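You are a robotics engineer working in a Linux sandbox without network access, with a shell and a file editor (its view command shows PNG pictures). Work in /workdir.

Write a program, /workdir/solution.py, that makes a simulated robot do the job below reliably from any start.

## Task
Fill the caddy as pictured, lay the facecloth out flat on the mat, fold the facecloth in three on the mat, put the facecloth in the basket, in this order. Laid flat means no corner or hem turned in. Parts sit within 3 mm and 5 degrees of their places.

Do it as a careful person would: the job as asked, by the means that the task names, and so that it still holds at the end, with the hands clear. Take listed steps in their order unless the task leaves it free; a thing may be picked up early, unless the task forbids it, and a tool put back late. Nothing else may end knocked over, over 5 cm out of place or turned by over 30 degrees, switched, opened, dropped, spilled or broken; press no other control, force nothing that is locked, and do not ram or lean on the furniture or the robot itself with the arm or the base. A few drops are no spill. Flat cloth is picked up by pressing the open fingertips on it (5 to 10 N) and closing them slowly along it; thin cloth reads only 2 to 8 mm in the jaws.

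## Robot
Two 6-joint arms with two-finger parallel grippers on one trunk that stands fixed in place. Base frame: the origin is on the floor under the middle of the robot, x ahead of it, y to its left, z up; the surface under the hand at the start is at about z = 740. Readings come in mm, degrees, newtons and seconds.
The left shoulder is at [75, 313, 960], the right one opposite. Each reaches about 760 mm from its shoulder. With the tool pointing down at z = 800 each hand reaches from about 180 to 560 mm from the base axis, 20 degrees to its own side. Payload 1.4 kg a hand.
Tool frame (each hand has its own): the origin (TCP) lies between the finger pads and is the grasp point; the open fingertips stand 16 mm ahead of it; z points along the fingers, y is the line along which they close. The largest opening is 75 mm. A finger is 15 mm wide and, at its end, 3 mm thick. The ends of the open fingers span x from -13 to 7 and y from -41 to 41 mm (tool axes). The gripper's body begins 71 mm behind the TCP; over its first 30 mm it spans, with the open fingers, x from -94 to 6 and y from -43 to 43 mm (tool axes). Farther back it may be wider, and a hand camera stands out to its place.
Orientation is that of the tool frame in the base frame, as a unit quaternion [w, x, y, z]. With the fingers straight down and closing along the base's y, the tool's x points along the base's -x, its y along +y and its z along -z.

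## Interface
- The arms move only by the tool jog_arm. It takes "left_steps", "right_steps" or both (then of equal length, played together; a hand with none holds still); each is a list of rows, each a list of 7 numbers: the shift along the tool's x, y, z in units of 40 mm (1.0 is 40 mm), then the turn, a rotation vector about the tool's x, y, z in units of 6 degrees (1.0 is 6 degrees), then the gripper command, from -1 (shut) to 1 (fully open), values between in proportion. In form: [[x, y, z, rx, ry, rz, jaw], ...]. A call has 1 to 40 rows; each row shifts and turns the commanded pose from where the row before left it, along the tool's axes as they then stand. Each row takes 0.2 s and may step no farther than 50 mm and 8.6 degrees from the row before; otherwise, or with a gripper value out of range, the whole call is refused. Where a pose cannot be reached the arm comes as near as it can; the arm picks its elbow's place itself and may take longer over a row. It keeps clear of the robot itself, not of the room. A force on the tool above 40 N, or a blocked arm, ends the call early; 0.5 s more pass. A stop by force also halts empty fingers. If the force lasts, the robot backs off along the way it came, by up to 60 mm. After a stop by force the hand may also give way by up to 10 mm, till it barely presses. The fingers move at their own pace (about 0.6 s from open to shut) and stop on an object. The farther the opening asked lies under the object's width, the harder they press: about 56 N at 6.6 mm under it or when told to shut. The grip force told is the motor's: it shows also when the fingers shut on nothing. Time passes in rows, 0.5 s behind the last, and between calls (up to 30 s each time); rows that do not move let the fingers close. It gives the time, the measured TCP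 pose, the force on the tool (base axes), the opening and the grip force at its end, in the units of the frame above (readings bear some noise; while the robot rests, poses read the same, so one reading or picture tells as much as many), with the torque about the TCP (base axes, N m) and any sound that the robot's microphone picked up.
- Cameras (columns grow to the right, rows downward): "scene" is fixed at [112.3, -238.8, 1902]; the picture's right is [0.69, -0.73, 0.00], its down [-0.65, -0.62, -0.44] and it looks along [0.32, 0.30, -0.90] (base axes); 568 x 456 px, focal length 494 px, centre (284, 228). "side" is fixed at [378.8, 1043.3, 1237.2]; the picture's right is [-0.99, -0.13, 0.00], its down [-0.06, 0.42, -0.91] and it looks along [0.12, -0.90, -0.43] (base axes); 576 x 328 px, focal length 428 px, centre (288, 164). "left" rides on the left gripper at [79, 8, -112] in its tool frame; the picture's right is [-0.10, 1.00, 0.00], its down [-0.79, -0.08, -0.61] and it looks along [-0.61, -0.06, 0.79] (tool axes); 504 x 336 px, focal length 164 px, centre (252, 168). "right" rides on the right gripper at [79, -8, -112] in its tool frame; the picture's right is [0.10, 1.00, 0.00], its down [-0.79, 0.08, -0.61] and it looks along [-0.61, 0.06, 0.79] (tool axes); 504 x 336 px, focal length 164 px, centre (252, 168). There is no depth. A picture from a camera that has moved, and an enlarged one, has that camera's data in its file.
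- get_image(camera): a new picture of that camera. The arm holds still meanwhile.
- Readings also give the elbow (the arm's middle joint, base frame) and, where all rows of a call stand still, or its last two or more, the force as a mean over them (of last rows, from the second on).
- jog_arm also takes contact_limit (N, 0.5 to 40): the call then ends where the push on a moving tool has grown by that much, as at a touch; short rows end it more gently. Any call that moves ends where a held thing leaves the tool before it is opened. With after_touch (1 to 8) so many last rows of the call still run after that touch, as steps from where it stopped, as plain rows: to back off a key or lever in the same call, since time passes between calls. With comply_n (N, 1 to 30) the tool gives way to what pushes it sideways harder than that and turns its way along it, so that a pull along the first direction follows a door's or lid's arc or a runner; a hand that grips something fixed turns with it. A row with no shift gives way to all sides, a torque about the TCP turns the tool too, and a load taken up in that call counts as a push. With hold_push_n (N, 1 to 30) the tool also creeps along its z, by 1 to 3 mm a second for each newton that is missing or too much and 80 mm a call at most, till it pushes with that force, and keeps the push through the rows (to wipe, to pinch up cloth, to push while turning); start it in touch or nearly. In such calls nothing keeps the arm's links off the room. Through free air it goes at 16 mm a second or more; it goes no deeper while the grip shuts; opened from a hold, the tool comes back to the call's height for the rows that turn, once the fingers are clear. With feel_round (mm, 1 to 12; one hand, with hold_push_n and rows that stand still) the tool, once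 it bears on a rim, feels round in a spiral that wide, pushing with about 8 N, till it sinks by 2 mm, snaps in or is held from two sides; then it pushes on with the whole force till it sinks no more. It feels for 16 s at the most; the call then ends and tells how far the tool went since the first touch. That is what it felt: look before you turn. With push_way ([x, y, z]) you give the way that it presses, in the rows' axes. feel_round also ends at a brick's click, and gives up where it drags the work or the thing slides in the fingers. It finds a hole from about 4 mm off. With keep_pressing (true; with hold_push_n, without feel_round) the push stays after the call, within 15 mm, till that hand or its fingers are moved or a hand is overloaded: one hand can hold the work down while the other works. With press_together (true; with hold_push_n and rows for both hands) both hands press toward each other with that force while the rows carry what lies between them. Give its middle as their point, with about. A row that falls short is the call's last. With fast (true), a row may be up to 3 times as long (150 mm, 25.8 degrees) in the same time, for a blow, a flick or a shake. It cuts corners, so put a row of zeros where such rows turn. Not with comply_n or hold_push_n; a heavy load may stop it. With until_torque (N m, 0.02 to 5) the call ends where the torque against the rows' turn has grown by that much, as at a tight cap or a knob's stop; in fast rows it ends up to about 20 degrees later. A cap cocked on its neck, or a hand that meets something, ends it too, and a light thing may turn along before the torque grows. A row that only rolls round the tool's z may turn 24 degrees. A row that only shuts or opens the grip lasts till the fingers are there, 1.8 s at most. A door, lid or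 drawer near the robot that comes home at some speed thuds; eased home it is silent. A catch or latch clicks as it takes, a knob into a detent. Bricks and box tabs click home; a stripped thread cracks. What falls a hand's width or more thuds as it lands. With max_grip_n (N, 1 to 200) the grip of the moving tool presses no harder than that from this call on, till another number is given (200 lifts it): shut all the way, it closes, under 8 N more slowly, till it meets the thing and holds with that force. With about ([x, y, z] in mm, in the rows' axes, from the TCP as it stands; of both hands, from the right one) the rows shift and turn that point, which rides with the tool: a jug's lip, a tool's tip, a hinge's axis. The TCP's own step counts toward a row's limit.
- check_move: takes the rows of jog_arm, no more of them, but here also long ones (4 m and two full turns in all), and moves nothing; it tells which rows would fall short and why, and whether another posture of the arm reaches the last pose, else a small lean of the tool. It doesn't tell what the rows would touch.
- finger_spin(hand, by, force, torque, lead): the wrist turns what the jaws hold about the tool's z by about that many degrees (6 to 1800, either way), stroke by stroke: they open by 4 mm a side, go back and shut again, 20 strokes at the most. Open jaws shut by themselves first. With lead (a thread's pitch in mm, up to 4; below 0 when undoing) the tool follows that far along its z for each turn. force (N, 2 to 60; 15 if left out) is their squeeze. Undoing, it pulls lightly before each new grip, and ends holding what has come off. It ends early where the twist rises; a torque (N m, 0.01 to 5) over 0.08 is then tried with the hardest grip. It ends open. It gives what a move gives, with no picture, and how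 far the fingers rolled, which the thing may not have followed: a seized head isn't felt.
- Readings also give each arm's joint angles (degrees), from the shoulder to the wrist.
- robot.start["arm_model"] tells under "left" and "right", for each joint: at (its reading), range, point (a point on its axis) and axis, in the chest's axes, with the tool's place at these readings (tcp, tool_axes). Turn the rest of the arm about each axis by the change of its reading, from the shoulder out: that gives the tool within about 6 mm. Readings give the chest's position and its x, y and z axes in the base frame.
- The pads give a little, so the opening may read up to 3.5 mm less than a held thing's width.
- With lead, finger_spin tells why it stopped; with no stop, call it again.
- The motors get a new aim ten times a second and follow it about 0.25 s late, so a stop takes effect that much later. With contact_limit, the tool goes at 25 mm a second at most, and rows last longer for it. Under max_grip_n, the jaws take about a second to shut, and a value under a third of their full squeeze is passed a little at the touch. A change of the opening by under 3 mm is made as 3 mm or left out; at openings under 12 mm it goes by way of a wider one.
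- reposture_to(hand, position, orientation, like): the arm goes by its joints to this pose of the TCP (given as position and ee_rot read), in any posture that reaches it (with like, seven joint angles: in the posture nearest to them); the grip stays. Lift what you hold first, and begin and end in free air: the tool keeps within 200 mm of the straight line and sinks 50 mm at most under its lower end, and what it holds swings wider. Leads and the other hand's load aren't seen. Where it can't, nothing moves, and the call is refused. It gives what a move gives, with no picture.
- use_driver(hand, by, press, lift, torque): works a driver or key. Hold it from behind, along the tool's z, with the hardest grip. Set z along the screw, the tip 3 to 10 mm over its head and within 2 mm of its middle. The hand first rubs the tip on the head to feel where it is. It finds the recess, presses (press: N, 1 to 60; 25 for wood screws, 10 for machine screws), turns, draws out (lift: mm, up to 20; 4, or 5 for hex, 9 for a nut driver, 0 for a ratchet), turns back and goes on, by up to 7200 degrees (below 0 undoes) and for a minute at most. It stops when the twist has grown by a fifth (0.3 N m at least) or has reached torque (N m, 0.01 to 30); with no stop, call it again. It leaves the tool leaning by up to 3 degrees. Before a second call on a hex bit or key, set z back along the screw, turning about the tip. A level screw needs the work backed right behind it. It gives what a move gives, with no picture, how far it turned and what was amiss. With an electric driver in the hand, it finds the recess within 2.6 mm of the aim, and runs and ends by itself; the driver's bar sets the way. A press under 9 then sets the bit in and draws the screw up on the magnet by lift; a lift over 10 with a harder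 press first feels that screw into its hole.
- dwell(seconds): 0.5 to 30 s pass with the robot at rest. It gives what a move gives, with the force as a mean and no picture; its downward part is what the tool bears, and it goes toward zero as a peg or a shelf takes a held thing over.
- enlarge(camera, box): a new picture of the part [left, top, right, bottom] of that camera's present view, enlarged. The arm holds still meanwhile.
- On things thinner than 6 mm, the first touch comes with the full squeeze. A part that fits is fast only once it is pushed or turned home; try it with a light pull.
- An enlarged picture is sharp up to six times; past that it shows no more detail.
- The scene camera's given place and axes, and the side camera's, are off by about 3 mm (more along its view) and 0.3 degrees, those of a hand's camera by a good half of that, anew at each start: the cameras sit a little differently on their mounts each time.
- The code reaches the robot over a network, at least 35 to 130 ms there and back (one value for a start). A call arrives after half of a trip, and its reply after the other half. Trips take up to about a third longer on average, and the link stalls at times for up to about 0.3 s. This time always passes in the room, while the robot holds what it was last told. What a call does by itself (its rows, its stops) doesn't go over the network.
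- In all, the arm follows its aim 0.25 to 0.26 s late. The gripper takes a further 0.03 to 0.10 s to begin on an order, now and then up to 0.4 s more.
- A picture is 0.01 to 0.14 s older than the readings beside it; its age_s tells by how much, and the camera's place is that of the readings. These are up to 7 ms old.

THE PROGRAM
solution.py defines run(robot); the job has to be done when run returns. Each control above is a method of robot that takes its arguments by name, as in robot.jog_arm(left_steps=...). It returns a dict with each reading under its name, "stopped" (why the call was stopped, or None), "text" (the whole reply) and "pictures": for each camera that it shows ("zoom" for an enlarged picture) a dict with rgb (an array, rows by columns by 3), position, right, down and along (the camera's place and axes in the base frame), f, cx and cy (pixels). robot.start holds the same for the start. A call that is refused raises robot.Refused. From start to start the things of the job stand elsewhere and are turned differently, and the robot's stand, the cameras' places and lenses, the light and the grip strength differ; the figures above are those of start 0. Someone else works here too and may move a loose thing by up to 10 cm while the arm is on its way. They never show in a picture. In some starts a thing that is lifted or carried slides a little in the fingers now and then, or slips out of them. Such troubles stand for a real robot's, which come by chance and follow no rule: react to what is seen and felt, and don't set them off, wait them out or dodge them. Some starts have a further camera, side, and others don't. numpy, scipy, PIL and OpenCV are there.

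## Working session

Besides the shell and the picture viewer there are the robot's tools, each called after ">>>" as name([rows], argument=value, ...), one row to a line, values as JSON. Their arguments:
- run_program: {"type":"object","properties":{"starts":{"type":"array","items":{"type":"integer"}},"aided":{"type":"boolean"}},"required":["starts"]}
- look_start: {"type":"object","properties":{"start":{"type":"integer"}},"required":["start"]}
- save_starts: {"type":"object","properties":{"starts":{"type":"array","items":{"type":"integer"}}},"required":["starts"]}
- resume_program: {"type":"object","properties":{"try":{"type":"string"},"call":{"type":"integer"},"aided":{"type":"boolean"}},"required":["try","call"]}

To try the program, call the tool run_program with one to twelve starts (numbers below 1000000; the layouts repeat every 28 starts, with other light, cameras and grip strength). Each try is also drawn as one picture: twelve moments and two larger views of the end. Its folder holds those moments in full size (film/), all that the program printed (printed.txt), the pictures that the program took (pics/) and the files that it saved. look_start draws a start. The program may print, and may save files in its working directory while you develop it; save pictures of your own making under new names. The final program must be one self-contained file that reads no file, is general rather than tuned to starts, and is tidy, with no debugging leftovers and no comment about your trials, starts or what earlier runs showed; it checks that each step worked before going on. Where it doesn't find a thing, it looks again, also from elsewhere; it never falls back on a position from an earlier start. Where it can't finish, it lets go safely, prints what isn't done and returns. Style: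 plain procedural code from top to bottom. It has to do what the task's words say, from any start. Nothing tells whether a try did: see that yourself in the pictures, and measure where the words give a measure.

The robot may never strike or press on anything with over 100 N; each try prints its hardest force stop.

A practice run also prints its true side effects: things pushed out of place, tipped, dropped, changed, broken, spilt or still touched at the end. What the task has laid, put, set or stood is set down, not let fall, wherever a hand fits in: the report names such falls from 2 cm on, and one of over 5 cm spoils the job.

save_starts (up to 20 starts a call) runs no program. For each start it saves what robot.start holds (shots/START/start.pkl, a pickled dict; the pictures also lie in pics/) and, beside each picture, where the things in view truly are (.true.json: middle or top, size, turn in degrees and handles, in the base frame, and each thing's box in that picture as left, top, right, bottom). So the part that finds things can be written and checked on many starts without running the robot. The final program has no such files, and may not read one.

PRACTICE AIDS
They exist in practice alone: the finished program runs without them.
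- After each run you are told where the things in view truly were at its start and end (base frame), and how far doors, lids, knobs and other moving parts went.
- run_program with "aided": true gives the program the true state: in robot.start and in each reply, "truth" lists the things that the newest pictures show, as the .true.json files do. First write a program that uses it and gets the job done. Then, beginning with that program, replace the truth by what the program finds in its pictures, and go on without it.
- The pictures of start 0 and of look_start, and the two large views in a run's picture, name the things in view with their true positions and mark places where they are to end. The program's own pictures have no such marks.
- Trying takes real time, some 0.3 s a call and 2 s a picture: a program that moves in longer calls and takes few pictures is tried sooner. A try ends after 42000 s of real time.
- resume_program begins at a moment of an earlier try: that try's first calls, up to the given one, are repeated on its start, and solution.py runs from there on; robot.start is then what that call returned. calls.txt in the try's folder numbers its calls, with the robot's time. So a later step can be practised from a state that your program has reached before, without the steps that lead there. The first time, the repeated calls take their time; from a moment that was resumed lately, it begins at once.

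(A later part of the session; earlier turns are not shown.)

>>> run_program(starts=[1016,310,311,312,313,314,315,316,317,318,319,320], aided=true)

```text
start 1016: the program ran to its end; ended at 391 s after 267 calls; force stops 0; side effects: none; picture: runs/036_start1016/film.png
truly, at the start (base frame, mm): orange shampoo bottle middle [326.0, 220.0, 778.0], turned -160.0 degrees; white lotion bottle middle [445.0, 258.0, 778.0], turned -159.0 degrees; pink soap pack middle [461.0, 408.0, 764.0], turned 87.0 degrees; blue dental kit middle [425.0, 343.0, 782.0], turned -105.0 degrees; facecloth middle [374.0, -340.0, 761.0], its own corners [[389.0, -342.0, 743.0], [353.0, -430.0, 744.0], [288.0, -447.0, 744.0], [357.0, -219.0, 743.0]], 29% lying open; mat top [470.0, 10.0, 744.0], turned -90.0 degrees; basket top [586.0, -400.0, 744.0], turned -93.0 degrees; onyx caddy middle [550.0, 310.0, 754.0], turned -90.0 degrees
truly, at the end (base frame, mm): orange shampoo bottle middle [551.0, 372.0, 784.0], turned -135.0 degrees; white lotion bottle middle [550.0, 330.0, 784.0], turned -158.0 degrees; pink soap pack middle [549.0, 290.0, 770.0], turned 90.0 degrees; blue dental kit middle [550.0, 249.0, 788.0], turned -90.0 degrees; facecloth middle [572.0, -378.0, 754.0], its own corners [[631.0, -239.0, 767.0], [631.0, -515.0, 754.0], [533.0, -520.0, 767.0], [529.0, -253.0, 765.0]], 40% lying open; mat top [470.0, 10.0, 744.0], turned -90.0 degrees; basket top [586.0, -400.0, 744.0], turned -93.0 degrees; spectacle case middle [395.0, -735.0, 753.0], turned -4.0 degrees; perfume middle [475.0, -650.0, 753.0], turned 2.0 degrees; mailer left inner wall middle [422.0, -851.0, 741.0], turned to 0.0 degrees (shut 90.0, open 0.0)
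truly, parts that move: mailer left inner wall turns from 90 (shut) to 0 (open) degrees: 0 at the start, 0 to 0 on the way, 0 at the end; mailer left wall top turns from 90 (shut) to 0 (open) degrees: 0 at the start, 0 to 0 on the way, 0 at the end; mailer left back ear turns from 90 (shut) to 0 (open) degrees: 0 at the start, 0 to 0 on the way, 0 at the end; mailer left lid wing turns from 90 (shut) to 0 (open) degrees: 0 at the start, 0 to 0 on the way, 0 at the end

start 310: the program ran to its end; ended at 407 s after 317 calls; force stops 0; side effects: none; picture: runs/036_start310/film.png
truly, at the start (base frame, mm): orange shampoo bottle middle [435.0, 202.0, 778.0], turned 113.0 degrees; white lotion bottle middle [482.0, 260.0, 778.0], turned -6.0 degrees; pink soap pack middle [435.0, 353.0, 764.0], turned -98.0 degrees; blue dental kit middle [356.0, 259.0, 782.0], turned -98.0 degrees; facecloth middle [433.0, -424.0, 760.0], its own corners [[451.0, -426.0, 743.0], [431.0, -518.0, 743.0], [350.0, -536.0, 746.0], [412.0, -295.0, 743.0]], 32% lying open; mat top [470.0, -40.0, 744.0], turned -90.0 degrees; basket top [586.0, -434.0, 744.0], turned -82.0 degrees; onyx caddy middle [550.0, 260.0, 754.0], turned -90.0 degrees; basket middle [586.0, -434.0, 756.0], turned -82.0 degrees
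truly, at the end (base frame, mm): orange shampoo bottle middle [549.0, 323.0, 784.0], turned -141.0 degrees; white lotion bottle middle [551.0, 280.0, 784.0], turned 88.0 degrees; pink soap pack middle [551.0, 240.0, 771.0], turned -90.0 degrees; blue dental kit middle [550.0, 199.0, 788.0], turned -90.0 degrees; facecloth middle [433.0, -424.0, 760.0], its own corners [[451.0, -426.0, 743.0], [431.0, -518.0, 743.0], [350.0, -536.0, 746.0], [412.0, -295.0, 743.0]], 32% lying open; mat top [470.0, -40.0, 744.0], turned -90.0 degrees; basket top [586.0, -434.0, 744.0], turned -82.0 degrees; spectacle case middle [395.0, -785.0, 753.0], turned -4.0 degrees; perfume middle [475.0, -700.0, 753.0], turned 2.0 degrees

start 311: the program ran to its end; ended at 324 s after 272 calls; force stops 0; side effects: none; picture: runs/036_start311/film.png
truly, at the start (base frame, mm): orange shampoo bottle middle [459.0, 168.0, 778.0], turned 37.0 degrees; white lotion bottle middle [309.0, 258.0, 778.0], turned -84.0 degrees; pink soap pack middle [524.0, 387.0, 764.0], turned -178.0 degrees; blue dental kit middle [416.0, 295.0, 782.0], turned -52.0 degrees; facecloth middle [385.0, -406.0, 762.0], its own corners [[390.0, -401.0, 743.0], [404.0, -504.0, 744.0], [407.0, -536.0, 743.0], [311.0, -289.0, 743.0]], 29% lying open; mat top [470.0, -40.0, 744.0], turned -90.0 degrees; basket top [571.0, -462.0, 744.0], turned -94.0 degrees; onyx caddy middle [550.0, 260.0, 754.0], turned -90.0 degrees
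truly, at the end (base frame, mm): orange shampoo bottle middle [549.0, 322.0, 784.0], turned -52.0 degrees; white lotion bottle middle [549.0, 280.0, 784.0], turned -116.0 degrees; pink soap pack middle [548.0, 240.0, 771.0], turned 90.0 degrees; blue dental kit middle [549.0, 199.0, 788.0], turned -90.0 degrees; facecloth middle [385.0, -406.0, 762.0], its own corners [[390.0, -401.0, 743.0], [404.0, -504.0, 744.0], [407.0, -536.0, 743.0], [311.0, -289.0, 743.0]], 29% lying open; mat top [470.0, -40.0, 744.0], turned -90.0 degrees; basket top [571.0, -462.0, 744.0], turned -94.0 degrees; spectacle case middle [395.0, -785.0, 753.0], turned -4.0 degrees; perfume middle [475.0, -700.0, 753.0], turned 2.0 degrees

start 312: the program ran to its end; ended at 580 s after 473 calls; force stops 0; side effects: none; picture: runs/036_start312/film.png
truly, at the start (base frame, mm): orange shampoo bottle middle [414.0, 233.0, 778.0], turned -97.0 degrees; white lotion bottle middle [334.0, 325.0, 778.0], turned 19.0 degrees; pink soap pack middle [267.0, 381.0, 764.0], turned -25.0 degrees; blue dental kit middle [404.0, 354.0, 782.0], turned -105.0 degrees; facecloth middle [358.0, -360.0, 766.0], its own corners [[361.0, -352.0, 742.0], [385.0, -454.0, 747.0], [410.0, -402.0, 797.0], [290.0, -248.0, 743.0]], 23% lying open; mat top [420.0, 10.0, 744.0], turned -90.0 degrees; basket top [538.0, -372.0, 744.0], turned -81.0 degrees; basket middle [538.0, -372.0, 756.0], turned -81.0 degrees; onyx caddy middle [500.0, 310.0, 754.0], turned -90.0 degrees
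truly, at the end (base frame, mm): orange shampoo bottle middle [499.0, 372.0, 784.0], turned -78.0 degrees; white lotion bottle middle [499.0, 331.0, 784.0], turned 6.0 degrees; pink soap pack middle [500.0, 290.0, 770.0], turned 90.0 degrees; blue dental kit middle [500.0, 250.0, 788.0], turned -90.0 degrees; facecloth middle [358.0, -360.0, 766.0], its own corners [[361.0, -352.0, 742.0], [385.0, -454.0, 747.0], [410.0, -402.0, 797.0], [290.0, -248.0, 743.0]], 23% lying open; mat top [420.0, 10.0, 744.0], turned -90.0 degrees; basket top [538.0, -372.0, 744.0], turned -81.0 degrees; spectacle case middle [345.0, -735.0, 753.0], turned -4.0 degrees; perfume middle [425.0, -650.0, 753.0], turned 2.0 degrees; mailer left inner wall middle [372.0, -851.0, 741.0], turned to 0.0 degrees (shut 90.0, open 0.0); mailer left front ear middle [283.0, -929.0, 741.0], turned to -0.0 degrees (shut 90.0, open 0.0)
truly, parts that move: mailer left inner wall turns from 90 (shut) to 0 (open) degrees: 0 at the start, 0 to 0 on the way, 0 at the end; mailer left front ear turns from 90 (shut) to 0 (open) degrees: -0 at the start, -0 to -0 on the way, -0 at the end

start 313: the program ran to its end; ended at 332 s after 269 calls; force stops 0; side effects: none; picture: runs/036_start313/film.png
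truly, at the start (base frame, mm): orange shampoo bottle middle [470.0, 282.0, 778.0], turned -132.0 degrees; white lotion bottle middle [427.0, 224.0, 778.0], turned -93.0 degrees; pink soap pack middle [518.0, 357.0, 764.0], turned 146.0 degrees; blue dental kit middle [535.0, 215.0, 782.0], turned -71.0 degrees; facecloth middle [453.0, -413.0, 762.0], its own corners [[464.0, -417.0, 743.0], [445.0, -509.0, 751.0], [392.0, -446.0, 788.0], [420.0, -292.0, 743.0]], 25% lying open; mat top [570.0, -40.0, 744.0], turned -90.0 degrees; basket top [665.0, -469.0, 744.0], turned -87.0 degrees
truly, at the end (base frame, mm): orange shampoo bottle middle [649.0, 323.0, 784.0], turned -116.0 degrees; white lotion bottle middle [737.0, 343.0, 754.0], turned -112.0 degrees; pink soap pack middle [648.0, 241.0, 771.0], turned 90.0 degrees; blue dental kit middle [649.0, 199.0, 788.0], turned -90.0 degrees; facecloth middle [453.0, -413.0, 762.0], its own corners [[464.0, -417.0, 743.0], [445.0, -509.0, 751.0], [392.0, -446.0, 788.0], [420.0, -292.0, 743.0]], 25% lying open; mat top [570.0, -40.0, 744.0], turned -90.0 degrees; basket top [665.0, -469.0, 744.0], turned -87.0 degrees

start 314: the program ran to its end; ended at 300 s after 242 calls; force stops 0; side effects: none; picture: runs/036_start314/film.png
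truly, at the start (base frame, mm): orange shampoo bottle middle [548.0, 449.0, 778.0], turned 27.0 degrees; white lotion bottle middle [459.0, 241.0, 778.0], turned 144.0 degrees; pink soap pack middle [389.0, 329.0, 764.0], turned -141.0 degrees; blue dental kit middle [316.0, 238.0, 782.0], turned -71.0 degrees; facecloth middle [356.0, -328.0, 762.0], its own corners [[366.0, -324.0, 742.0], [356.0, -424.0, 743.0], [349.0, -460.0, 744.0], [310.0, -199.0, 743.0]], 29% lying open; mat top [470.0, 10.0, 744.0], turned -90.0 degrees; basket top [565.0, -376.0, 744.0], turned -94.0 degrees; onyx caddy middle [550.0, 310.0, 754.0], turned -90.0 degrees
truly, at the end (base frame, mm): orange shampoo bottle middle [526.0, 381.0, 806.0], turned 21.0 degrees; white lotion bottle middle [549.0, 330.0, 784.0], turned 116.0 degrees; pink soap pack middle [550.0, 290.0, 771.0], turned -90.0 degrees; blue dental kit middle [550.0, 249.0, 788.0], turned -90.0 degrees; facecloth middle [356.0, -328.0, 762.0], its own corners [[366.0, -324.0, 742.0], [356.0, -424.0, 743.0], [349.0, -460.0, 744.0], [310.0, -199.0, 743.0]], 29% lying open; mat top [470.0, 10.0, 744.0], turned -90.0 degrees; basket top [565.0, -376.0, 744.0], turned -94.0 degrees; spectacle case middle [395.0, -735.0, 753.0], turned -4.0 degrees; perfume middle [475.0, -650.0, 753.0], turned 2.0 degrees; mailer left inner wall middle [422.0, -851.0, 741.0], turned to 0.0 degrees (shut 90.0, open 0.0)
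truly, parts that move: mailer left inner wall turns from 90 (shut) to 0 (open) degrees: 0 at the start, 0 to 0 on the way, 0 at the end

start 315: the program ran to its end; ended at 789 s after 595 calls; force stops 0; side effects: none; picture: runs/036_start315/film.png
truly, at the start (base frame, mm): orange shampoo bottle middle [465.0, 445.0, 778.0], turned 148.0 degrees; white lotion bottle middle [533.0, 375.0, 778.0], turned -13.0 degrees; pink soap pack middle [470.0, 346.0, 764.0], turned 13.0 degrees; blue dental kit middle [405.0, 302.0, 782.0], turned -63.0 degrees; facecloth middle [467.0, -284.0, 763.0], its own corners [[472.0, -281.0, 742.0], [480.0, -379.0, 743.0], [454.0, -412.0, 744.0], [411.0, -165.0, 743.0]], 27% lying open; mat top [520.0, 60.0, 744.0], turned -90.0 degrees; basket top [637.0, -319.0, 744.0], turned -90.0 degrees; onyx caddy middle [600.0, 360.0, 754.0], turned -90.0 degrees
truly, at the end (base frame, mm): orange shampoo bottle middle [578.0, 484.0, 754.0], turned -180.0 degrees; white lotion bottle middle [600.0, 381.0, 784.0], turned 174.0 degrees; pink soap pack middle [693.0, 337.0, 749.0], turned -172.0 degrees; blue dental kit middle [601.0, 300.0, 788.0], turned -90.0 degrees; facecloth middle [467.0, -284.0, 763.0], its own corners [[472.0, -281.0, 742.0], [480.0, -379.0, 743.0], [454.0, -412.0, 744.0], [411.0, -165.0, 743.0]], 27% lying open; mat top [520.0, 60.0, 744.0], turned -90.0 degrees; basket top [637.0, -319.0, 744.0], turned -90.0 degrees; spectacle case middle [445.0, -685.0, 753.0], turned -4.0 degrees; perfume middle [525.0, -600.0, 753.0], turned 2.0 degrees; mailer left front ear middle [383.0, -879.0, 741.0], turned to -0.0 degrees (shut 90.0, open 0.0)
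truly, parts that move: mailer left front ear turns from 90 (shut) to 0 (open) degrees: -0 at the start, -0 to -0 on the way, -0 at the end

start 316: the program ran to its end; ended at 395 s after 306 calls; force stops 0; side effects: none; picture: runs/036_start316/film.png
truly, at the start (base frame, mm): orange shampoo bottle middle [326.0, 221.0, 778.0], turned -160.0 degrees; white lotion bottle middle [445.0, 258.0, 778.0], turned -159.0 degrees; pink soap pack middle [461.0, 409.0, 764.0], turned 87.0 degrees; blue dental kit middle [425.0, 343.0, 782.0], turned -105.0 degrees; facecloth middle [374.0, -340.0, 761.0], its own corners [[389.0, -341.0, 743.0], [353.0, -430.0, 744.0], [288.0, -447.0, 744.0], [357.0, -219.0, 743.0]], 29% lying open; mat top [470.0, 10.0, 744.0], turned -90.0 degrees; basket top [586.0, -400.0, 744.0], turned -92.0 degrees; onyx caddy middle [550.0, 310.0, 754.0], turned -90.0 degrees
truly, at the end (base frame, mm): orange shampoo bottle middle [549.0, 373.0, 784.0], turned -127.0 degrees; white lotion bottle middle [713.0, 514.0, 754.0], turned 59.0 degrees; pink soap pack middle [550.0, 290.0, 770.0], turned 90.0 degrees; blue dental kit middle [551.0, 249.0, 788.0], turned -90.0 degrees; facecloth middle [374.0, -340.0, 761.0], its own corners [[389.0, -341.0, 743.0], [353.0, -430.0, 744.0], [288.0, -447.0, 744.0], [357.0, -219.0, 743.0]], 29% lying open; mat top [470.0, 10.0, 744.0], turned -90.0 degrees; basket top [586.0, -400.0, 744.0], turned -92.0 degrees; spectacle case middle [395.0, -735.0, 753.0], turned -4.0 degrees; perfume middle [475.0, -650.0, 753.0], turned 2.0 degrees; mailer left inner wall middle [423.0, -851.0, 741.0], turned to 0.0 degrees (shut 90.0, open 0.0)
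truly, parts that move: mailer left inner wall turns from 90 (shut) to 0 (open) degrees: 0 at the start, 0 to 0 on the way, 0 at the end

start 317: the program ran to its end; ended at 535 s after 439 calls; force stops 0; side effects: bs lotion on the floor; picture: runs/036_start317/film.png
truly, at the start (base frame, mm): orange shampoo bottle middle [317.0, 456.0, 778.0], turned -65.0 degrees; white lotion bottle middle [412.0, 360.0, 778.0], turned -5.0 degrees; pink soap pack middle [435.0, 511.0, 764.0], turned -84.0 degrees; blue dental kit middle [346.0, 396.0, 782.0], turned -108.0 degrees; facecloth middle [415.0, -238.0, 765.0], its own corners [[434.0, -234.0, 743.0], [413.0, -321.0, 749.0], [454.0, -268.0, 802.0], [378.0, -113.0, 743.0]], 23% lying open; mat top [470.0, 110.0, 744.0], turned -90.0 degrees; basket top [593.0, -300.0, 744.0], turned -80.0 degrees; onyx caddy middle [550.0, 410.0, 754.0], turned -90.0 degrees
truly, at the end (base frame, mm): orange shampoo bottle middle [549.0, 471.0, 784.0], turned -90.0 degrees; white lotion bottle middle [344.0, 383.0, 14.0], turned -133.0 degrees; pink soap pack middle [548.0, 390.0, 771.0], turned -90.0 degrees; blue dental kit middle [550.0, 349.0, 788.0], turned 90.0 degrees; facecloth middle [415.0, -238.0, 765.0], its own corners [[434.0, -234.0, 743.0], [413.0, -321.0, 749.0], [454.0, -268.0, 802.0], [378.0, -113.0, 743.0]], 23% lying open; mat top [470.0, 110.0, 744.0], turned -90.0 degrees; basket top [593.0, -300.0, 744.0], turned -80.0 degrees; spectacle case middle [395.0, -635.0, 753.0], turned -4.0 degrees; mailer left front ear middle [333.0, -829.0, 741.0], turned to -0.0 degrees (shut 90.0, open 0.0); perfume middle [475.0, -550.0, 753.0], turned 2.0 degrees; mailer left inner wall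 middle [422.0, -751.0, 741.0], turned to 0.0 degrees (shut 90.0, open 0.0); mailer left outer wall middle [422.0, -820.0, 741.0], turned to -0.0 degrees (shut 90.0, open 0.0)
truly, parts that move: mailer left front ear turns from 90 (shut) to 0 (open) degrees: -0 at the start, -0 to -0 on the way, -0 at the end; mailer left inner wall turns from 90 (shut) to 0 (open) degrees: 0 at the start, 0 to 0 on the way, 0 at the end; mailer left outer wall turns from 90 (shut) to 0 (open) degrees: -0 at the start, -0 to -0 on the way, -0 at the end

start 318: the program ran to its end; ended at 372 s after 305 calls; force stops 0; side effects: none; picture: runs/036_start318/film.png
truly, at the start (base frame, mm): orange shampoo bottle middle [436.0, 311.0, 778.0], turned -81.0 degrees; white lotion bottle middle [511.0, 362.0, 778.0], turned 28.0 degrees; pink soap pack middle [624.0, 440.0, 764.0], turned 46.0 degrees; blue dental kit middle [412.0, 250.0, 782.0], turned -94.0 degrees; facecloth middle [395.0, -350.0, 761.0], its own corners [[418.0, -337.0, 743.0], [425.0, -442.0, 755.0], [298.0, -463.0, 749.0], [395.0, -217.0, 743.0]], 32% lying open; mat top [520.0, 10.0, 744.0], turned -90.0 degrees; basket top [667.0, -367.0, 744.0], turned -89.0 degrees
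truly, at the end (base frame, mm): orange shampoo bottle middle [607.0, 420.0, 754.0], turned 72.0 degrees; white lotion bottle middle [668.0, 288.0, 766.0], turned 19.0 degrees; pink soap pack middle [599.0, 290.0, 771.0], turned 90.0 degrees; blue dental kit middle [601.0, 249.0, 788.0], turned -90.0 degrees; facecloth middle [395.0, -350.0, 761.0], its own corners [[418.0, -337.0, 743.0], [425.0, -442.0, 755.0], [298.0, -463.0, 749.0], [395.0, -217.0, 743.0]], 32% lying open; mat top [520.0, 10.0, 744.0], turned -90.0 degrees; basket top [667.0, -367.0, 744.0], turned -89.0 degrees; spectacle case middle [445.0, -735.0, 753.0], turned -4.0 degrees; perfume middle [525.0, -650.0, 753.0], turned 2.0 degrees

start 319: the program ran to its end; ended at 485 s after 367 calls; force stops 0; side effects: none; picture: runs/036_start319/film.png
truly, at the start (base frame, mm): orange shampoo bottle middle [533.0, 408.0, 778.0], turned 8.0 degrees; white lotion bottle middle [392.0, 451.0, 778.0], turned 127.0 degrees; pink soap pack middle [506.0, 479.0, 764.0], turned 87.0 degrees; blue dental kit middle [358.0, 265.0, 782.0], turned -89.0 degrees; facecloth middle [399.0, -287.0, 760.0], its own corners [[425.0, -275.0, 743.0], [418.0, -372.0, 744.0], [336.0, -417.0, 769.0], [385.0, -153.0, 743.0]], 32% lying open; mat top [520.0, 60.0, 744.0], turned -90.0 degrees; basket top [595.0, -327.0, 744.0], turned -90.0 degrees; onyx caddy middle [600.0, 360.0, 754.0], turned -90.0 degrees
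truly, at the end (base frame, mm): orange shampoo bottle middle [599.0, 422.0, 784.0], turned -106.0 degrees; white lotion bottle middle [599.0, 382.0, 784.0], turned 18.0 degrees; pink soap pack middle [598.0, 340.0, 771.0], turned 90.0 degrees; blue dental kit middle [599.0, 299.0, 788.0], turned -90.0 degrees; facecloth middle [399.0, -287.0, 760.0], its own corners [[425.0, -275.0, 743.0], [418.0, -372.0, 744.0], [336.0, -417.0, 769.0], [385.0, -153.0, 743.0]], 32% lying open; mat top [520.0, 60.0, 744.0], turned -90.0 degrees; basket top [595.0, -327.0, 744.0], turned -90.0 degrees; spectacle case middle [445.0, -685.0, 753.0], turned -4.0 degrees; mailer left front ear middle [383.0, -879.0, 741.0], turned to -0.0 degrees (shut 90.0, open 0.0); perfume middle [525.0, -600.0, 753.0], turned 2.0 degrees
truly, parts that move: mailer left front ear turns from 90 (shut) to 0 (open) degrees: -0 at the start, -0 to -0 on the way, -0 at the end

start 320: the program ran to its end; ended at 378 s after 303 calls; force stops 0; side effects: none; picture: runs/036_start320/film.png
truly, at the start (base frame, mm): orange shampoo bottle middle [384.0, 428.0, 778.0], turned -178.0 degrees; white lotion bottle middle [451.0, 434.0, 778.0], turned 108.0 degrees; pink soap pack middle [428.0, 353.0, 764.0], turned 71.0 degrees; blue dental kit middle [326.0, 353.0, 782.0], turned -95.0 degrees; facecloth middle [407.0, -243.0, 763.0], its own corners [[417.0, -245.0, 742.0], [364.0, -333.0, 745.0], [326.0, -342.0, 743.0], [435.0, -110.0, 743.0]], 28% lying open; mat top [470.0, 110.0, 744.0], turned -90.0 degrees; basket top [575.0, -284.0, 744.0], turned -84.0 degrees; onyx caddy middle [550.0, 410.0, 754.0], turned -90.0 degrees; basket middle [575.0, -284.0, 756.0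], turned -84.0 degrees
truly, at the end (base frame, mm): orange shampoo bottle middle [528.0, 485.0, 806.0], turned 178.0 degrees; white lotion bottle middle [549.0, 432.0, 784.0], turned -151.0 degrees; pink soap pack middle [551.0, 390.0, 771.0], turned 89.0 degrees; blue dental kit middle [550.0, 349.0, 788.0], turned -90.0 degrees; facecloth middle [407.0, -243.0, 763.0], its own corners [[417.0, -245.0, 742.0], [364.0, -333.0, 745.0], [326.0, -342.0, 743.0], [435.0, -110.0, 743.0]], 28% lying open; mat top [470.0, 110.0, 744.0], turned -90.0 degrees; basket top [575.0, -284.0, 744.0], turned -84.0 degrees; spectacle case middle [395.0, -635.0, 753.0], turned -4.0 degrees; mailer left front ear middle [333.0, -829.0, 741.0], turned to -0.0 degrees (shut 90.0, open 0.0); mailer left inner wall middle [423.0, -751.0, 741.0], turned to 0.0 degrees (shut 90.0, open 0.0); perfume middle [475.0, -550.0, 753.0], turned 2.0 degrees; mailer left outer wall middle [423.0, -820.0, 741.0], turned to -0.0 degrees (shut 90.0, open 0.0)
truly, parts that move: mailer left inner wall turns from 90 (shut) to 0 (open) degrees: 0 at the start, 0 to 0 on the way, 0 at the end; mailer left outer wall turns from 90 (shut) to 0 (open) degrees: -0 at the start, -0 to -0 on the way, -0 at the end; mailer left front ear turns from 90 (shut) to 0 (open) degrees: -0 at the start, -0 to -0 on the way, -0 at the end
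```

```bash
cd /workdir; cp dev/final_v3.py solution.py; ls runs | tail -15 | tr '\n' ' '; for d in runs/036_start3*; do echo "== $d"; grep -E "^(FELL |RESULT)" $d/log.txt | cut -c1-110; done
```

```text
030_start1021 030_start1022 030_start1023 036_start1016 036_start310 036_start311 036_start312 036_start313 036_start314 036_start315 036_start316 036_start317 036_start318 036_start319 036_start320 == runs/036_start310
FELL shampoo TRUE [-63.   63.  -52.5] tilt 90 yaw -13.0
RESULT shampoo True 99 TRUE [ -1.    1.  -22.5] tilt 0 yaw -141.0
FELL lotion TRUE [-114.     3.   -52.5] tilt 90 yaw -89.0
RESULT lotion True 66 TRUE [  1.   -1.  -22.5] tilt 0 yaw 88.0
FELL soap TRUE [-84. -20. -27.] tilt 90 yaw -80.0
RESULT soap True 34 TRUE [  1.  -1. -21.] tilt 90 yaw -90.0
FELL dental kit TRUE [-90.    2.  -58.5] tilt 90 yaw -92.0
RESULT dental kit True 90 TRUE [  0.   -1.  -22.5] tilt 180 yaw -90.0
== runs/036_start311
FELL shampoo TRUE [-132.     4.   -52.5] tilt 90 yaw 90.0
RESULT shampoo True 103 TRUE [ -1.    0.  -22.5] tilt 0 yaw -52.0
FELL lotion TRUE [-23.    6.   -0.5] tilt 0 yaw -70.0
RESULT lotion True 38 TRUE [ -1.   -1.  -22.5] tilt 0 yaw -116.0
FELL soap TRUE [-104.   19.  -27.] tilt 90 yaw 90.0
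RESULT soap True 28 TRUE [ -2.  -1. -21.] tilt 90 yaw 90.0
FELL dental kit TRUE [-10.  -21.    0.5] tilt 0 yaw -90.0
RESULT dental kit True 35 TRUE [ -1.   -1.  -22.5] tilt 0 yaw -90.0
== runs/036_start312
FELL shampoo TRUE [-28.  -10.   -0.5] tilt 0 yaw -72.0
RESULT shampoo True 46 TRUE [  0.    1.  -21.5] tilt 0 yaw -76.0
FELL lotion TRUE [-29.  -19.   -0.5] tilt 0 yaw 5.0
RESULT lotion True 42 TRUE [ -1.    0.  -22.5] tilt 0 yaw 6.0
FELL soap TRUE [-31.  -9.   0.] tilt 0 yaw -89.0
RESULT soap True 293 TRUE [  0.  -1. -22.] tilt 180 yaw 90.0
FELL dental kit TRUE [-77.    8.  -58.5] tilt 90 yaw -90.0
RESULT dental kit True 89 TRUE [  0.    0.  -22.5] tilt 0 yaw -90.0
== runs/036_start313
FELL shampoo TRUE [-30.   -8.   -0.5] tilt 0 yaw -119.0
RESULT shampoo True 78 TRUE [ -1.    1.  -22.5] tilt 0 yaw -116.0
FELL lotion TRUE [ 87.   62.  -52.5] tilt 90 yaw -112.0
RESULT lotion False 0 TRUE [ 87.   62.  -52.5] tilt 90 yaw -112.0
FELL soap TRUE [-85.  -5. -27.] tilt 90 yaw 85.0
RESULT soap True 65 TRUE [ -2.   0. -21.] tilt 90 yaw 90.0
FELL dental kit TRUE [-48.    9.  -28.5] tilt 0 yaw -90.0
RESULT dental kit True 34 TRUE [ -1.   -1.  -22.5] tilt 0 yaw -90.0
== runs/036_start314
FELL shampoo TRUE [-24.    9.   -0.5] tilt 0 yaw 21.0
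RESULT shampoo True 7 TRUE [-24.    9.   -0.5] tilt 0 yaw 21.0
FELL lotion TRUE [-19.   -2.   -0.5] tilt 0 yaw 159.0
RESULT lotion True 40 TRUE [ -1.    0.  -22.5] tilt 0 yaw 116.0
FELL soap TRUE [-90.   1. -27.] tilt 90 yaw -106.0
RESULT soap True 32 TRUE [  0.  -1. -21.] tilt 90 yaw -90.0
FELL dental kit TRUE [-90.  -18.  -58.5] tilt 90 yaw -96.0
RESULT dental kit True 95 TRUE [  0.   -1.  -22.5] tilt 180 yaw -90.0
== runs/036_start315
FELL shampoo TRUE [-23.   21.   -0.5] tilt 0 yaw 145.0
RESULT shampoo False 150 TRUE [-23.   21.   -0.5] tilt 0 yaw 145.0
FELL lotion TRUE [-95.    9.  -52.5] tilt 90 yaw -92.0
RESULT lotion True 101 TRUE [  0.    0.  -22.5] tilt 0 yaw 174.0
FELL soap TRUE [-12.  11.   0.] tilt 0 yaw 90.0
FELL SHORT ['clock: 371.8', 'left_grip_width: 27.3', 'left_grip_force: 0.2', 'right_grip_width: 75.0', 'right_
FELL SHORT ['clock: 401.9', 'left_grip_width: 27.9', 'left_grip_force: 0.0', 'right_grip_width: 75.0', 'right_
FELL SHORT ['clock: 432.8', 'left_grip_width: 27.9', 'left_grip_force: 0.0', 'right_grip_width: 75.0', 'right_
FELL SHORT ['clock: 462.6', 'left_grip_width: 28.2', 'left_grip_force: 0.0', 'right_grip_width: 75.0', 'right_
FELL SHORT ['clock: 493.4', 'left_grip_width: 28.2', 'left_grip_force: 0.1', 'right_grip_width: 75.0', 'right_
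RESULT soap False 295 TRUE [  4. -17. -15.] tilt 90 yaw -59.0
FELL dental kit TRUE [-51.   11.  -27.5] tilt 0 yaw -90.0
RESULT dental kit True 110 TRUE [  0.    0.  -22.5] tilt 0 yaw -90.0
== runs/036_start316
FELL shampoo TRUE [-10.  -25.   -0.5] tilt 0 yaw -136.0
RESULT shampoo True 38 TRUE [ -1.    1.  -22.5] tilt 0 yaw -127.0
FELL lotion TRUE [163.  183.  -52.5] tilt 90 yaw 59.0
RESULT lotion False 174 TRUE [163.  183.  -52.5] tilt 90 yaw 59.0
RESULT soap True 58 TRUE [  0.  -1. -22.] tilt 0 yaw 90.0
FELL dental kit TRUE [-48.   12.  -28.5] tilt 0 yaw -89.0
RESULT dental kit True 32 TRUE [  1.   -1.  -22.5] tilt 0 yaw -90.0
== runs/036_start317
FELL shampoo TRUE [-17.  -14.   -0.5] tilt 0 yaw -85.0
RESULT shampoo True 35 TRUE [ -1.   -1.  -22.5] tilt 0 yaw -90.0
FELL lotion TRUE [-130.   -15.   -52.5] tilt 90 yaw -90.0
RESULT lotion False 190 TRUE [-206.   -48.  -792.5] tilt 90 yaw -133.0
FELL soap TRUE [-102.  -10.  -27.] tilt 90 yaw -90.0
RESULT soap True 32 TRUE [ -1.  -1. -21.] tilt 90 yaw -90.0
FELL dental kit TRUE [-16.   13.   -0.5] tilt 0 yaw -90.0
FELL SHORT ['clock: 392.2', 'left_grip_width: 28.9', 'left_grip_force: 0.0', 'right_grip_width: 75.1', 'right_
RESULT dental kit True 154 TRUE [  0.   -1.  -22.5] tilt 180 yaw 90.0
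== runs/036_start318
FELL shampoo TRUE [ 24.    1.  -24.5] tilt 90 yaw -88.0
RESULT shampoo True 9 TRUE [ 24.    1.  -24.5] tilt 90 yaw -88.0
FELL lotion TRUE [ 23.  -45.  -24.5] tilt 84 yaw 155.0
RESULT lotion False 132 TRUE [ 23.  -45.  -24.5] tilt 84 yaw 155.0
FELL soap TRUE [-116.    8.  -27.] tilt 90 yaw 76.0
RESULT soap True 28 TRUE [ -2.  -1. -21.] tilt 90 yaw 90.0
FELL dental kit TRUE [-13.   -5.   -0.5] tilt 0 yaw -91.0
RESULT dental kit True 81 TRUE [  1.   -1.  -22.5] tilt 0 yaw -90.0
== runs/036_start319
FELL shampoo TRUE [-118.    22.   -52.5] tilt 90 yaw -101.0
RESULT shampoo True 101 TRUE [ -1.    1.  -22.5] tilt 0 yaw -106.0
FELL lotion TRUE [-96.    4.  -52.5] tilt 90 yaw 90.0
RESULT lotion True 72 TRUE [ -1.    1.  -22.5] tilt 0 yaw 18.0
FELL soap TRUE [-74. -11. -27.] tilt 90 yaw 90.0
RESULT soap True 32 TRUE [ -2.  -1. -21.] tilt 90 yaw 90.0
FELL dental kit TRUE [-25.    9.   -0.5] tilt 0 yaw -90.0
RESULT dental kit True 154 TRUE [ -1.   -1.  -22.5] tilt 180 yaw -90.0
== runs/036_start320
FELL shampoo TRUE [-22.   13.   -0.5] tilt 0 yaw 178.0
RESULT shampoo False 135 TRUE [-22.   13.   -0.5] tilt 0 yaw 178.0
FELL lotion TRUE [-142.     4.   -52.5] tilt 90 yaw 95.0
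RESULT lotion True 64 TRUE [ -1.    1.  -22.5] tilt 0 yaw -151.0
FELL soap TRUE [-78. -17. -27.] tilt 90 yaw 90.0
RESULT soap True 28 TRUE [  1.  -1. -21.] tilt 90 yaw 89.0
FELL dental kit TRUE [-23.   18.   -0.5] tilt 0 yaw -90.0
RESULT dental kit True 33 TRUE [  0.   -1.  -22.5] tilt 0 yaw -90.0
```

```bash
cd /workdir; part(){ awk -v a="^FELL $2" -v b="^RESULT $2" '$0~a{p=1} p{print} $0~b{p=0}' runs/036_start$1/log.txt | grep -vE "^( touch| slid| right|caddy \[|gripped|swept|sunk)" | sed -e 's/array//g' -e 's/  */ /g' | cut -c1-170 | head -$3; echo; }; part 314 shampoo 12; part 318 shampoo 12; part 315 shampoo 22; part 320 shampoo 16; part 313 lotion 14; part 316 lotion 18
```

```text
FELL shampoo TRUE [-24. 9. -0.5] tilt 0 yaw 21.0
search 6 shampoo (([532.8, 388.8, 740.1]), ([ 0. , 0. , -1.3])) 0.85
search 7 lotion (([458.3, 238.1, 739.8]), ([ 0. , 0. , -2.5])) 0.86
search 8 soap (([386.8, 325.4, 739.8]), ([ 0. , 0. , 129.9])) 0.94
search 9 dental kit (([313.9, 234.5, 740. ]), ([ 0. , 0. , 19.3])) 0.97
 fits [0.0, 0.0, 0.48]
held 10 shampoo (([546.6, 372. , 745.8]), ([-3.6, -4.4, 1. ])) 0.48
caddy fit [1.61, 0.02, 0.07, 0.0, -0.07, 0.04] 143 160
seated shampoo (([ 0.3, 2.7, -0.2]), ([-3.5, -4.4, 1. ])) TRUE [-24. 9. -0.5] tilt 0 yaw 21.0
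RESULT shampoo True 7 TRUE [-24. 9. -0.5] tilt 0 yaw 21.0

FELL shampoo TRUE [ 24. 1. -24.5] tilt 90 yaw -88.0
search 7 shampoo (([602.6, 381.4, 754.1]), ([68.3, 70.7, 70.7])) 0.68
search 8 shampoo None 0.33
search 9 lotion (([515.2, 361.6, 740. ]), ([ 0. , 0. , -2.6])) 0.88
search 10 soap (([628.7, 440.9, 739.8]), ([ 0. , 0. , 135.7])) 1.0
search 11 dental kit (([416.6, 249.4, 739.7]), ([ 0. , 0. , 177.1])) 1.0
 fits [0.46, 0.58, 0.46]
held 12 shampoo (([604.1, 373.6, 745.9]), ([ 0.5, -0.1, 0.1])) 0.58
caddy fit [-0.11, -1.36, -0.86, 0.14, 0.01, -0.11] 150 170
seated shampoo (([-0.6, 0.5, -1. ]), ([ 0.7, -0.1, 0. ])) TRUE [ 24. 1. -24.5] tilt 90 yaw -88.0
RESULT shampoo True 9 TRUE [ 24. 1. -24.5] tilt 90 yaw -88.0

FELL shampoo TRUE [-23. 21. -0.5] tilt 0 yaw 145.0
search 6 shampoo (([594.6, 452.7, 740. ]), ([0. , 0. , 3.5])) 0.76
search 7 lotion (([541.5, 376.2, 739.9]), ([ 0. , 0. , -0.6])) 0.89
search 8 soap (([476.8, 346. , 739.9]), ([ 0. , 0. , 102.5])) 0.89
search 9 dental kit (([412.3, 303.3, 739.9]), ([ 0. , 0. , 26.8])) 0.9
PLAN shampoo True 15 26 [608.3 421.9 746. ] True 43.0
sight 10 shampoo (([605.5, 447.5, 740.2]), ([0. , 0. , 3.3])) 0.31
search 11 shampoo (([631.6, 449.8, 740.2]), ([0. , 0. , 2.6])) 0.37
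NOT TAKEN TRUE [-23. 21. -0.5] tilt 0 yaw 145.0
search 12 shampoo (([594.6, 452.7, 740. ]), ([0. , 0. , 3.5])) 0.75
search 13 shampoo (([594.6, 452.5, 740.4]), ([ 0. , 0. , -0.8])) 0.77
search 14 lotion (([541.5, 376.2, 739.9]), ([ 0. , 0. , -1.1])) 0.88
search 15 soap (([476.8, 345.9, 739.9]), ([ 0. , 0. , 102.5])) 0.91
search 16 dental kit (([412.3, 303.4, 739.9]), ([ 0. , 0. , 26.8])) 0.93
PLAN shampoo True 15 26 [608.3 421.9 746. ] True 55.7
sight 17 shampoo (([590.1, 442.7, 740. ]), ([ 0. , 0. , -0.8])) 0.14
search 18 shampoo (([608. , 443.3, 739.7]), ([ 0. , 0. , -13.2])) 0.42
NOT TAKEN TRUE [-23. 21. -0.5] tilt 0 yaw 145.0
search 19 shampoo (([594.6, 452.7, 740. ]), ([0. , 0. , 3.3])) 0.75
search 20 shampoo (([594.5, 452.5, 740.4]), ([ 0. , 0. , -3.4])) 0.77
search 21 lotion (([541.5, 376.2, 739.9]), ([ 0. , 0. , -0.8])) 0.88
search 22 soap (([476.8, 345.9, 739.9]), ([ 0. , 0. , 102.5])) 0.91

FELL shampoo TRUE [-22. 13. -0.5] tilt 0 yaw 178.0
search 7 shampoo (([542.7, 504.8, 740. ]), ([0. , 0. , 0.4])) 0.79
search 8 lotion (([455.7, 436.4, 739.9]), ([0., 0., 1.])) 0.93
search 9 soap (([432.8, 355.2, 739.8]), ([ 0. , 0. , 161.3])) 0.94
search 10 dental kit (([330.6, 354.2, 739.8]), ([ 0. , 0. , -6.5])) 0.99
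PLAN shampoo True 30 19 [554.9 475.3 746. ] True 43.0
sight 11 shampoo (([543. , 502.8, 740. ]), ([0. , 0. , 1.2])) 0.06
search 12 shampoo None 0.33
NOT TAKEN TRUE [-22. 13. -0.5] tilt 0 yaw 178.0
search 13 shampoo (([542.7, 504.7, 740.1]), ([ 0. , 0. , -0.7])) 0.8
search 14 lotion (([455.7, 436.3, 739.9]), ([0. , 0. , 0.6])) 0.91
search 15 soap (([432.8, 355.2, 739.8]), ([ 0. , 0. , 161.4])) 0.94
search 16 dental kit (([330.6, 354.2, 739.8]), ([ 0. , 0. , -6.4])) 0.99
PLAN shampoo True 30 19 [554.9 475.3 746. ] True 54.6
sight 17 shampoo (([540.6, 510. , 740. ]), ([ 0. , 0. , -0.9])) 0.08
search 18 shampoo None 0.33

FELL lotion TRUE [ 87. 62. -52.5] tilt 90 yaw -112.0
search 24 lotion (([706.5, 355.2, 753.8]), ([78.3, 52.7, 52.7])) 0.74
search 25 lotion (([706.5, 355.2, 753.9]), ([78.4, 52.6, 52.6])) 0.81
search 26 soap (([522.2, 355.5, 739.9]), ([ 0. , 0. , 56.6])) 0.84
search 27 dental kit (([539.5, 212.6, 739.9]), ([ 0. , 0. , 21.1])) 0.85
NO STEP lotion absent (([706.5, 355.2, 753.9]), ([[ 0.4, 0. , 0.9],
 [ 0.9, -0. , -0.4],
 [ 0. , 1. , -0. ]])) TRUE [ 87. 62. -52.5] tilt 90 yaw -112.0
search 28 lotion (([706.5, 355. , 753.9]), ([78.3, 52.9, 52.9])) 0.72
search 29 lotion (([706.4, 355.1, 753.9]), ([78.4, 52.6, 52.6])) 0.81
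search 30 soap (([522.3, 355.5, 739.9]), ([ 0. , 0. , 56.3])) 0.89
search 31 dental kit (([539.5, 212.5, 739.9]), ([ 0., 0., 21.])) 0.86
NO STEP lotion absent (([706.4, 355.1, 753.9]), ([[ 0.4, 0. , 0.9],
 [ 0.9, -0. , -0.4],

FELL lotion TRUE [163. 183. -52.5] tilt 90 yaw 59.0
search 20 lotion None 0.45
search 21 soap (([460.9, 404.8, 739.9]), ([ 0. , 0. , -2.7])) 1.0
search 22 dental kit (([425. , 339.2, 740. ]), ([ 0. , 0. , 165.3])) 1.0
search 23 lotion (([523.4, 371.5, 782. ]), ([89.8, 7.1, 7.1])) 0.5
search 24 lotion None 0.45
 fits [0.0, 0.15, 0.08]
held 25 lotion (([550.1, 326.4, 745.9]), ([ 1.4, -0.3, 0.1])) 0.15
caddy fit [0.03, -1.16, 0.07, 0.04, 0.16, -0.18] 164 178
seated lotion None TRUE [163. 183. -52.5] tilt 90 yaw 59.0
PLAN lotion False -81 36 [400.8 125.5 744. ] True 109.5
sight 26 lotion (([521. , 375.2, 781.9]), ([89.5, 11.2, 11.2])) 0.23
search 27 lotion None 0.45
NOT TAKEN TRUE [163. 183. -52.5] tilt 90 yaw 59.0
search 28 lotion None 0.45
search 29 soap (([460.8, 404.7, 739.9]), ([ 0. , 0. , -2.8])) 1.0
search 30 dental kit (([425. , 339.2, 740. ]), ([ 0. , 0. , 165.3])) 1.0
search 31 lotion (([569. , 216.4, 781.9]), ([ 3.4, -125.7, -125.7])) 0.54
```

```bash
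cd /workdir; part(){ awk -v a="^FELL $2" -v b="^RESULT $2" '$0~a{p=1} p{print} $0~b{p=0}' runs/036_start$1/log.txt | grep -vE "^( touch| slid| right|caddy|gripped|swept|sunk|STOPPED|FELL SHORT)" | awk -v n="$2" '!/^search/ || index($0,n)' | sed -e 's/array//g' -e 's/  */ /g' | cut -c1-150 | head -$3; echo; }; part 317 lotion 22; part 315 soap 26; part 312 soap 34; part 319 dental 22
```

```text
FELL lotion TRUE [-130. -15. -52.5] tilt 90 yaw -90.0
search 20 lotion None 0.45
search 23 lotion (([452.2, 419.4, 753.9]), ([ 69.3, -69.2, -69.2])) 0.59
search 24 lotion (([451.9, 419.3, 753.9]), ([ 69.5, -69. , -69. ])) 0.85
PLAN lotion False 0 0 [325.8 17.5 758. ] False 99.8
sight 25 lotion (([452.2, 419. , 752.5]), ([ 69.4, -69.1, -69.1])) 0.93
SET DOWN
carry 45 None 27.0 TRUE [-201. -382. -16.5] tilt 90 yaw 152.0
search 26 lotion (([321.7, 18.3, 758. ]), ([ 28.1, 111.4, 111.4])) 0.73
search 27 lotion (([321.8, 18.1, 758. ]), ([ 28.1, 111.5, 111.5])) 0.78
PLAN lotion False 62 36 [344. 51.4 744. ] True 131.9
sight 30 lotion (([322.5, 18.1, 759. ]), ([ 27.6, 111.8, 111.8])) 0.95
SET DOWN
carry 45 None 27.0 TRUE [-201. -379. 8.5] tilt 2 yaw 114.0
search 31 lotion (([350.2, 45.7, 744. ]), ([ 0. , 0. , -0.4])) 0.81
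PLAN lotion True -45 12 [543.7 433.4 746. ] True 164.2
sight 34 lotion (([350.3, 46.2, 744.2]), ([0. , 0. , 2.5])) 0.88
carry 45 stopped in row 4 (left hand): the held thing left the tool; the commanded pose is now the measured one 18.1 TRUE [-177. -348. -23.5] tilt 4 y
search 35 lotion None 0.45
search 38 lotion (([513.8, 423.8, 782. ]), ([ 21.8, 115.6, 115.6])) 0.54
search 39 lotion None 0.45
 fits [0.0, 0.08, 0.08]

FELL soap TRUE [-12. 11. 0.] tilt 0 yaw 90.0
search 112 soap (([595.3, 352.2, 767.9]), ([0. , 0. , 0.3])) 0.78
 fits [0.0, 0.0, 0.81, 0.01, 0.01, 0.89, 0.0, 0.0, 0.54]
held 114 soap (([615.5, 351.5, 761.9]), ([ -1.7, -21. , -3. ])) 0.89
seated soap (([ 7.6, 10.8, 15. ]), ([ -1.6, -20.7, -2.9])) TRUE [-12. 11. 0.] tilt 0 yaw 90.0
TAKE OUT soap True
NO STEP soap askew (([595.3, 352.2, 767.9]), ([[ 1., -0., 0.],
 [ 0., 1., 0.],
 [ 0., 0., 1.]])) TRUE [-11. 11. 0.] tilt 0 yaw 89.0
search 117 soap (([596.2, 351.9, 767.9]), ([ 0. , 0. , -0.4])) 0.91
 fits [0.0, 0.0, 0.55, 0.01, 0.01, 0.95, 0.0, 0.0, 0.52]
held 119 soap (([615.9, 352.8, 761.9]), ([ -0.5, -20.4, -3.7])) 0.95
seated soap (([ 8.1, 11.4, 15. ]), ([ -0.4, -20.2, -3.8])) TRUE [-11. 11. 0.] tilt 0 yaw 89.0
TAKE OUT soap True
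NO STEP soap askew (([596.2, 351.9, 767.9]), ([[ 1., 0., 0.],
 [-0., 1., 0.],
 [ 0., 0., 1.]])) TRUE [-9. 10. 0.] tilt 0 yaw 87.0
search 122 soap (([598.6, 351.3, 767.8]), ([ 0., 0., -2.])) 0.91
 fits [0.0, 0.0, 0.5, 0.0, 0.0, 0.91, 0.0, 0.0, 0.47]
held 124 soap (([617.8, 352.3, 761.8]), ([ 0.2, -20. , -6. ])) 0.91
seated soap (([ 9.7, 11. , 14.9]), ([ 0.3, -19.8, -6. ])) TRUE [-9. 10. 0.] tilt 0 yaw 87.0
TAKE OUT soap True
NO STEP soap askew (([598.6, 351.3, 767.8]), ([[ 1., 0., 0.],
 [-0., 1., 0.],
 [ 0., 0., 1.]])) TRUE [-8. 10. 0.] tilt 0 yaw 87.0
search 127 soap (([599.5, 351.1, 767.7]), ([ 0. , 0. , -2.8])) 0.91

FELL soap TRUE [-31. -9. 0.] tilt 0 yaw -89.0
search 39 soap None 0.33
search 41 soap None 0.33
search 42 soap (([463., 277., 740.]), ([ 0. , 0. , -1.7])) 0.46
search 43 soap None 0.33
PLAN soap True -2 5 [499.7 287.3 746. ] True 178.1
sight 44 soap (([470. , 277.2, 740.1]), ([ 0. , 0. , -4.8])) 0.27
search 45 soap (([469.7, 279.7, 740. ]), ([0. , 0. , 1.1])) 0.38
NOT TAKEN TRUE [-31. -9. 0.] tilt 0 yaw -89.0
search 46 soap None 0.33
search 48 soap None 0.33
search 49 soap (([465.8, 277.5, 740.1]), ([ 0., 0., -1.])) 0.53
search 50 soap None 0.33
PLAN soap True -1 5 [499.7 287.3 746. ] True 193.6
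sight 51 soap (([470.2, 276.9, 740.1]), ([ 0. , 0. , -4.5])) 0.27
search 52 soap (([469.9, 279.1, 740. ]), ([0. , 0. , 0.8])) 0.38
NOT TAKEN TRUE [-31. -9. 0.] tilt 0 yaw -89.0
search 53 soap None 0.33
search 55 soap None 0.33
search 56 soap (([465. , 276.8, 740.1]), ([ 0. , 0. , -2.1])) 0.4
search 57 soap None 0.33
PLAN soap True -2 12 [499.7 287.3 746. ] True 209.3
sight 58 soap (([469.5, 278. , 740. ]), ([ 0. , 0. , -1.2])) 0.34
search 59 soap (([469.4, 278. , 740. ]), ([ 0. , 0. , -1.2])) 0.34
NOT TAKEN TRUE [-31. -9. 0.] tilt 0 yaw -89.0
search 60 soap None 0.33
search 62 soap None 0.33
search 63 soap (([472.5, 276.7, 740.1]), ([0. , 0. , 0.7])) 0.55
search 64 soap None 0.33
 fits [0.0, 0.0, 0.39, 0.0, 0.0, 0.42, 0.0, 0.0, 0.14]
held 65 soap (([507.4, 281.9, 759.5]), ([ 6. , -23.4, 7.3])) 0.42
seated soap (([ 7.2, -5.3, 13.6]), ([ 6. , -23.4, 7. ])) TRUE [-31. -9. 0.] tilt 0 yaw -89.0
TAKE OUT soap True
PLAN soap True 1 5 [499.7 287.3 746. ] True 245.0

FELL dental kit TRUE [-25. 9. -0.5] tilt 0 yaw -90.0
search 49 dental kit (([569. , 311.4, 768. ]), ([0. , 0. , 0.8])) 0.83
 fits [0.0, 0.0, 0.57, 0.02, 0.02, 0.43, 0.0, 0.0, 0.5]
held 50 dental kit (([597.8, 309.7, 751. ]), ([-0.8, 0.2, 0.5])) 0.57
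seated dental kit (([3.8, 6.3, 2.8]), ([-0.7, 0.2, 0.4])) TRUE [-25. 9. -0.5] tilt 0 yaw -90.0
TAKE OUT dental kit True
PLAN dental kit True 1 19 [594.1 302.6 746. ] True 363.6
sight 51 dental kit (([569. , 311.4, 768. ]), ([0. , 0. , 0.8])) 0.0
search 52 dental kit None 0.33
NOT TAKEN TRUE [-86. 9. -58.5] tilt 90 yaw -90.0
search 53 dental kit (([464.6, 310.7, 752.4]), ([-0.2, 90. , 0.2])) 0.6
search 54 dental kit (([464.7, 310.7, 752.2]), ([-0.2, 90. , 0.2])) 0.88
PLAN dental kit False 0 12 [382.6 80.8 756.5] False 370.4
sight 55 dental kit (([465. , 311.5, 751.3]), ([-0.2, 90. , 0.2])) 1.0
SET DOWN
carry 45 None 19.3 TRUE [-202. -180. -30.5] tilt 89 yaw -15.0
search 56 dental kit (([380.8, 80. , 756.4]), ([-58.1, 75.7, 58.1])) 0.57
search 57 dental kit (([380.8, 79.9, 756. ]), ([-58.1, 75.8, 58.1])) 0.89
PLAN dental kit False 75 36 [393.7 121.9 744. ] True 401.6
sight 58 dental kit (([380.5, 79.5, 756.2]), ([-57.9, 75.8, 57.9])) 1.0
SET DOWN
carry 45 None 19.3 TRUE [-202. -179. 10.5] tilt 178 yaw -117.0
```

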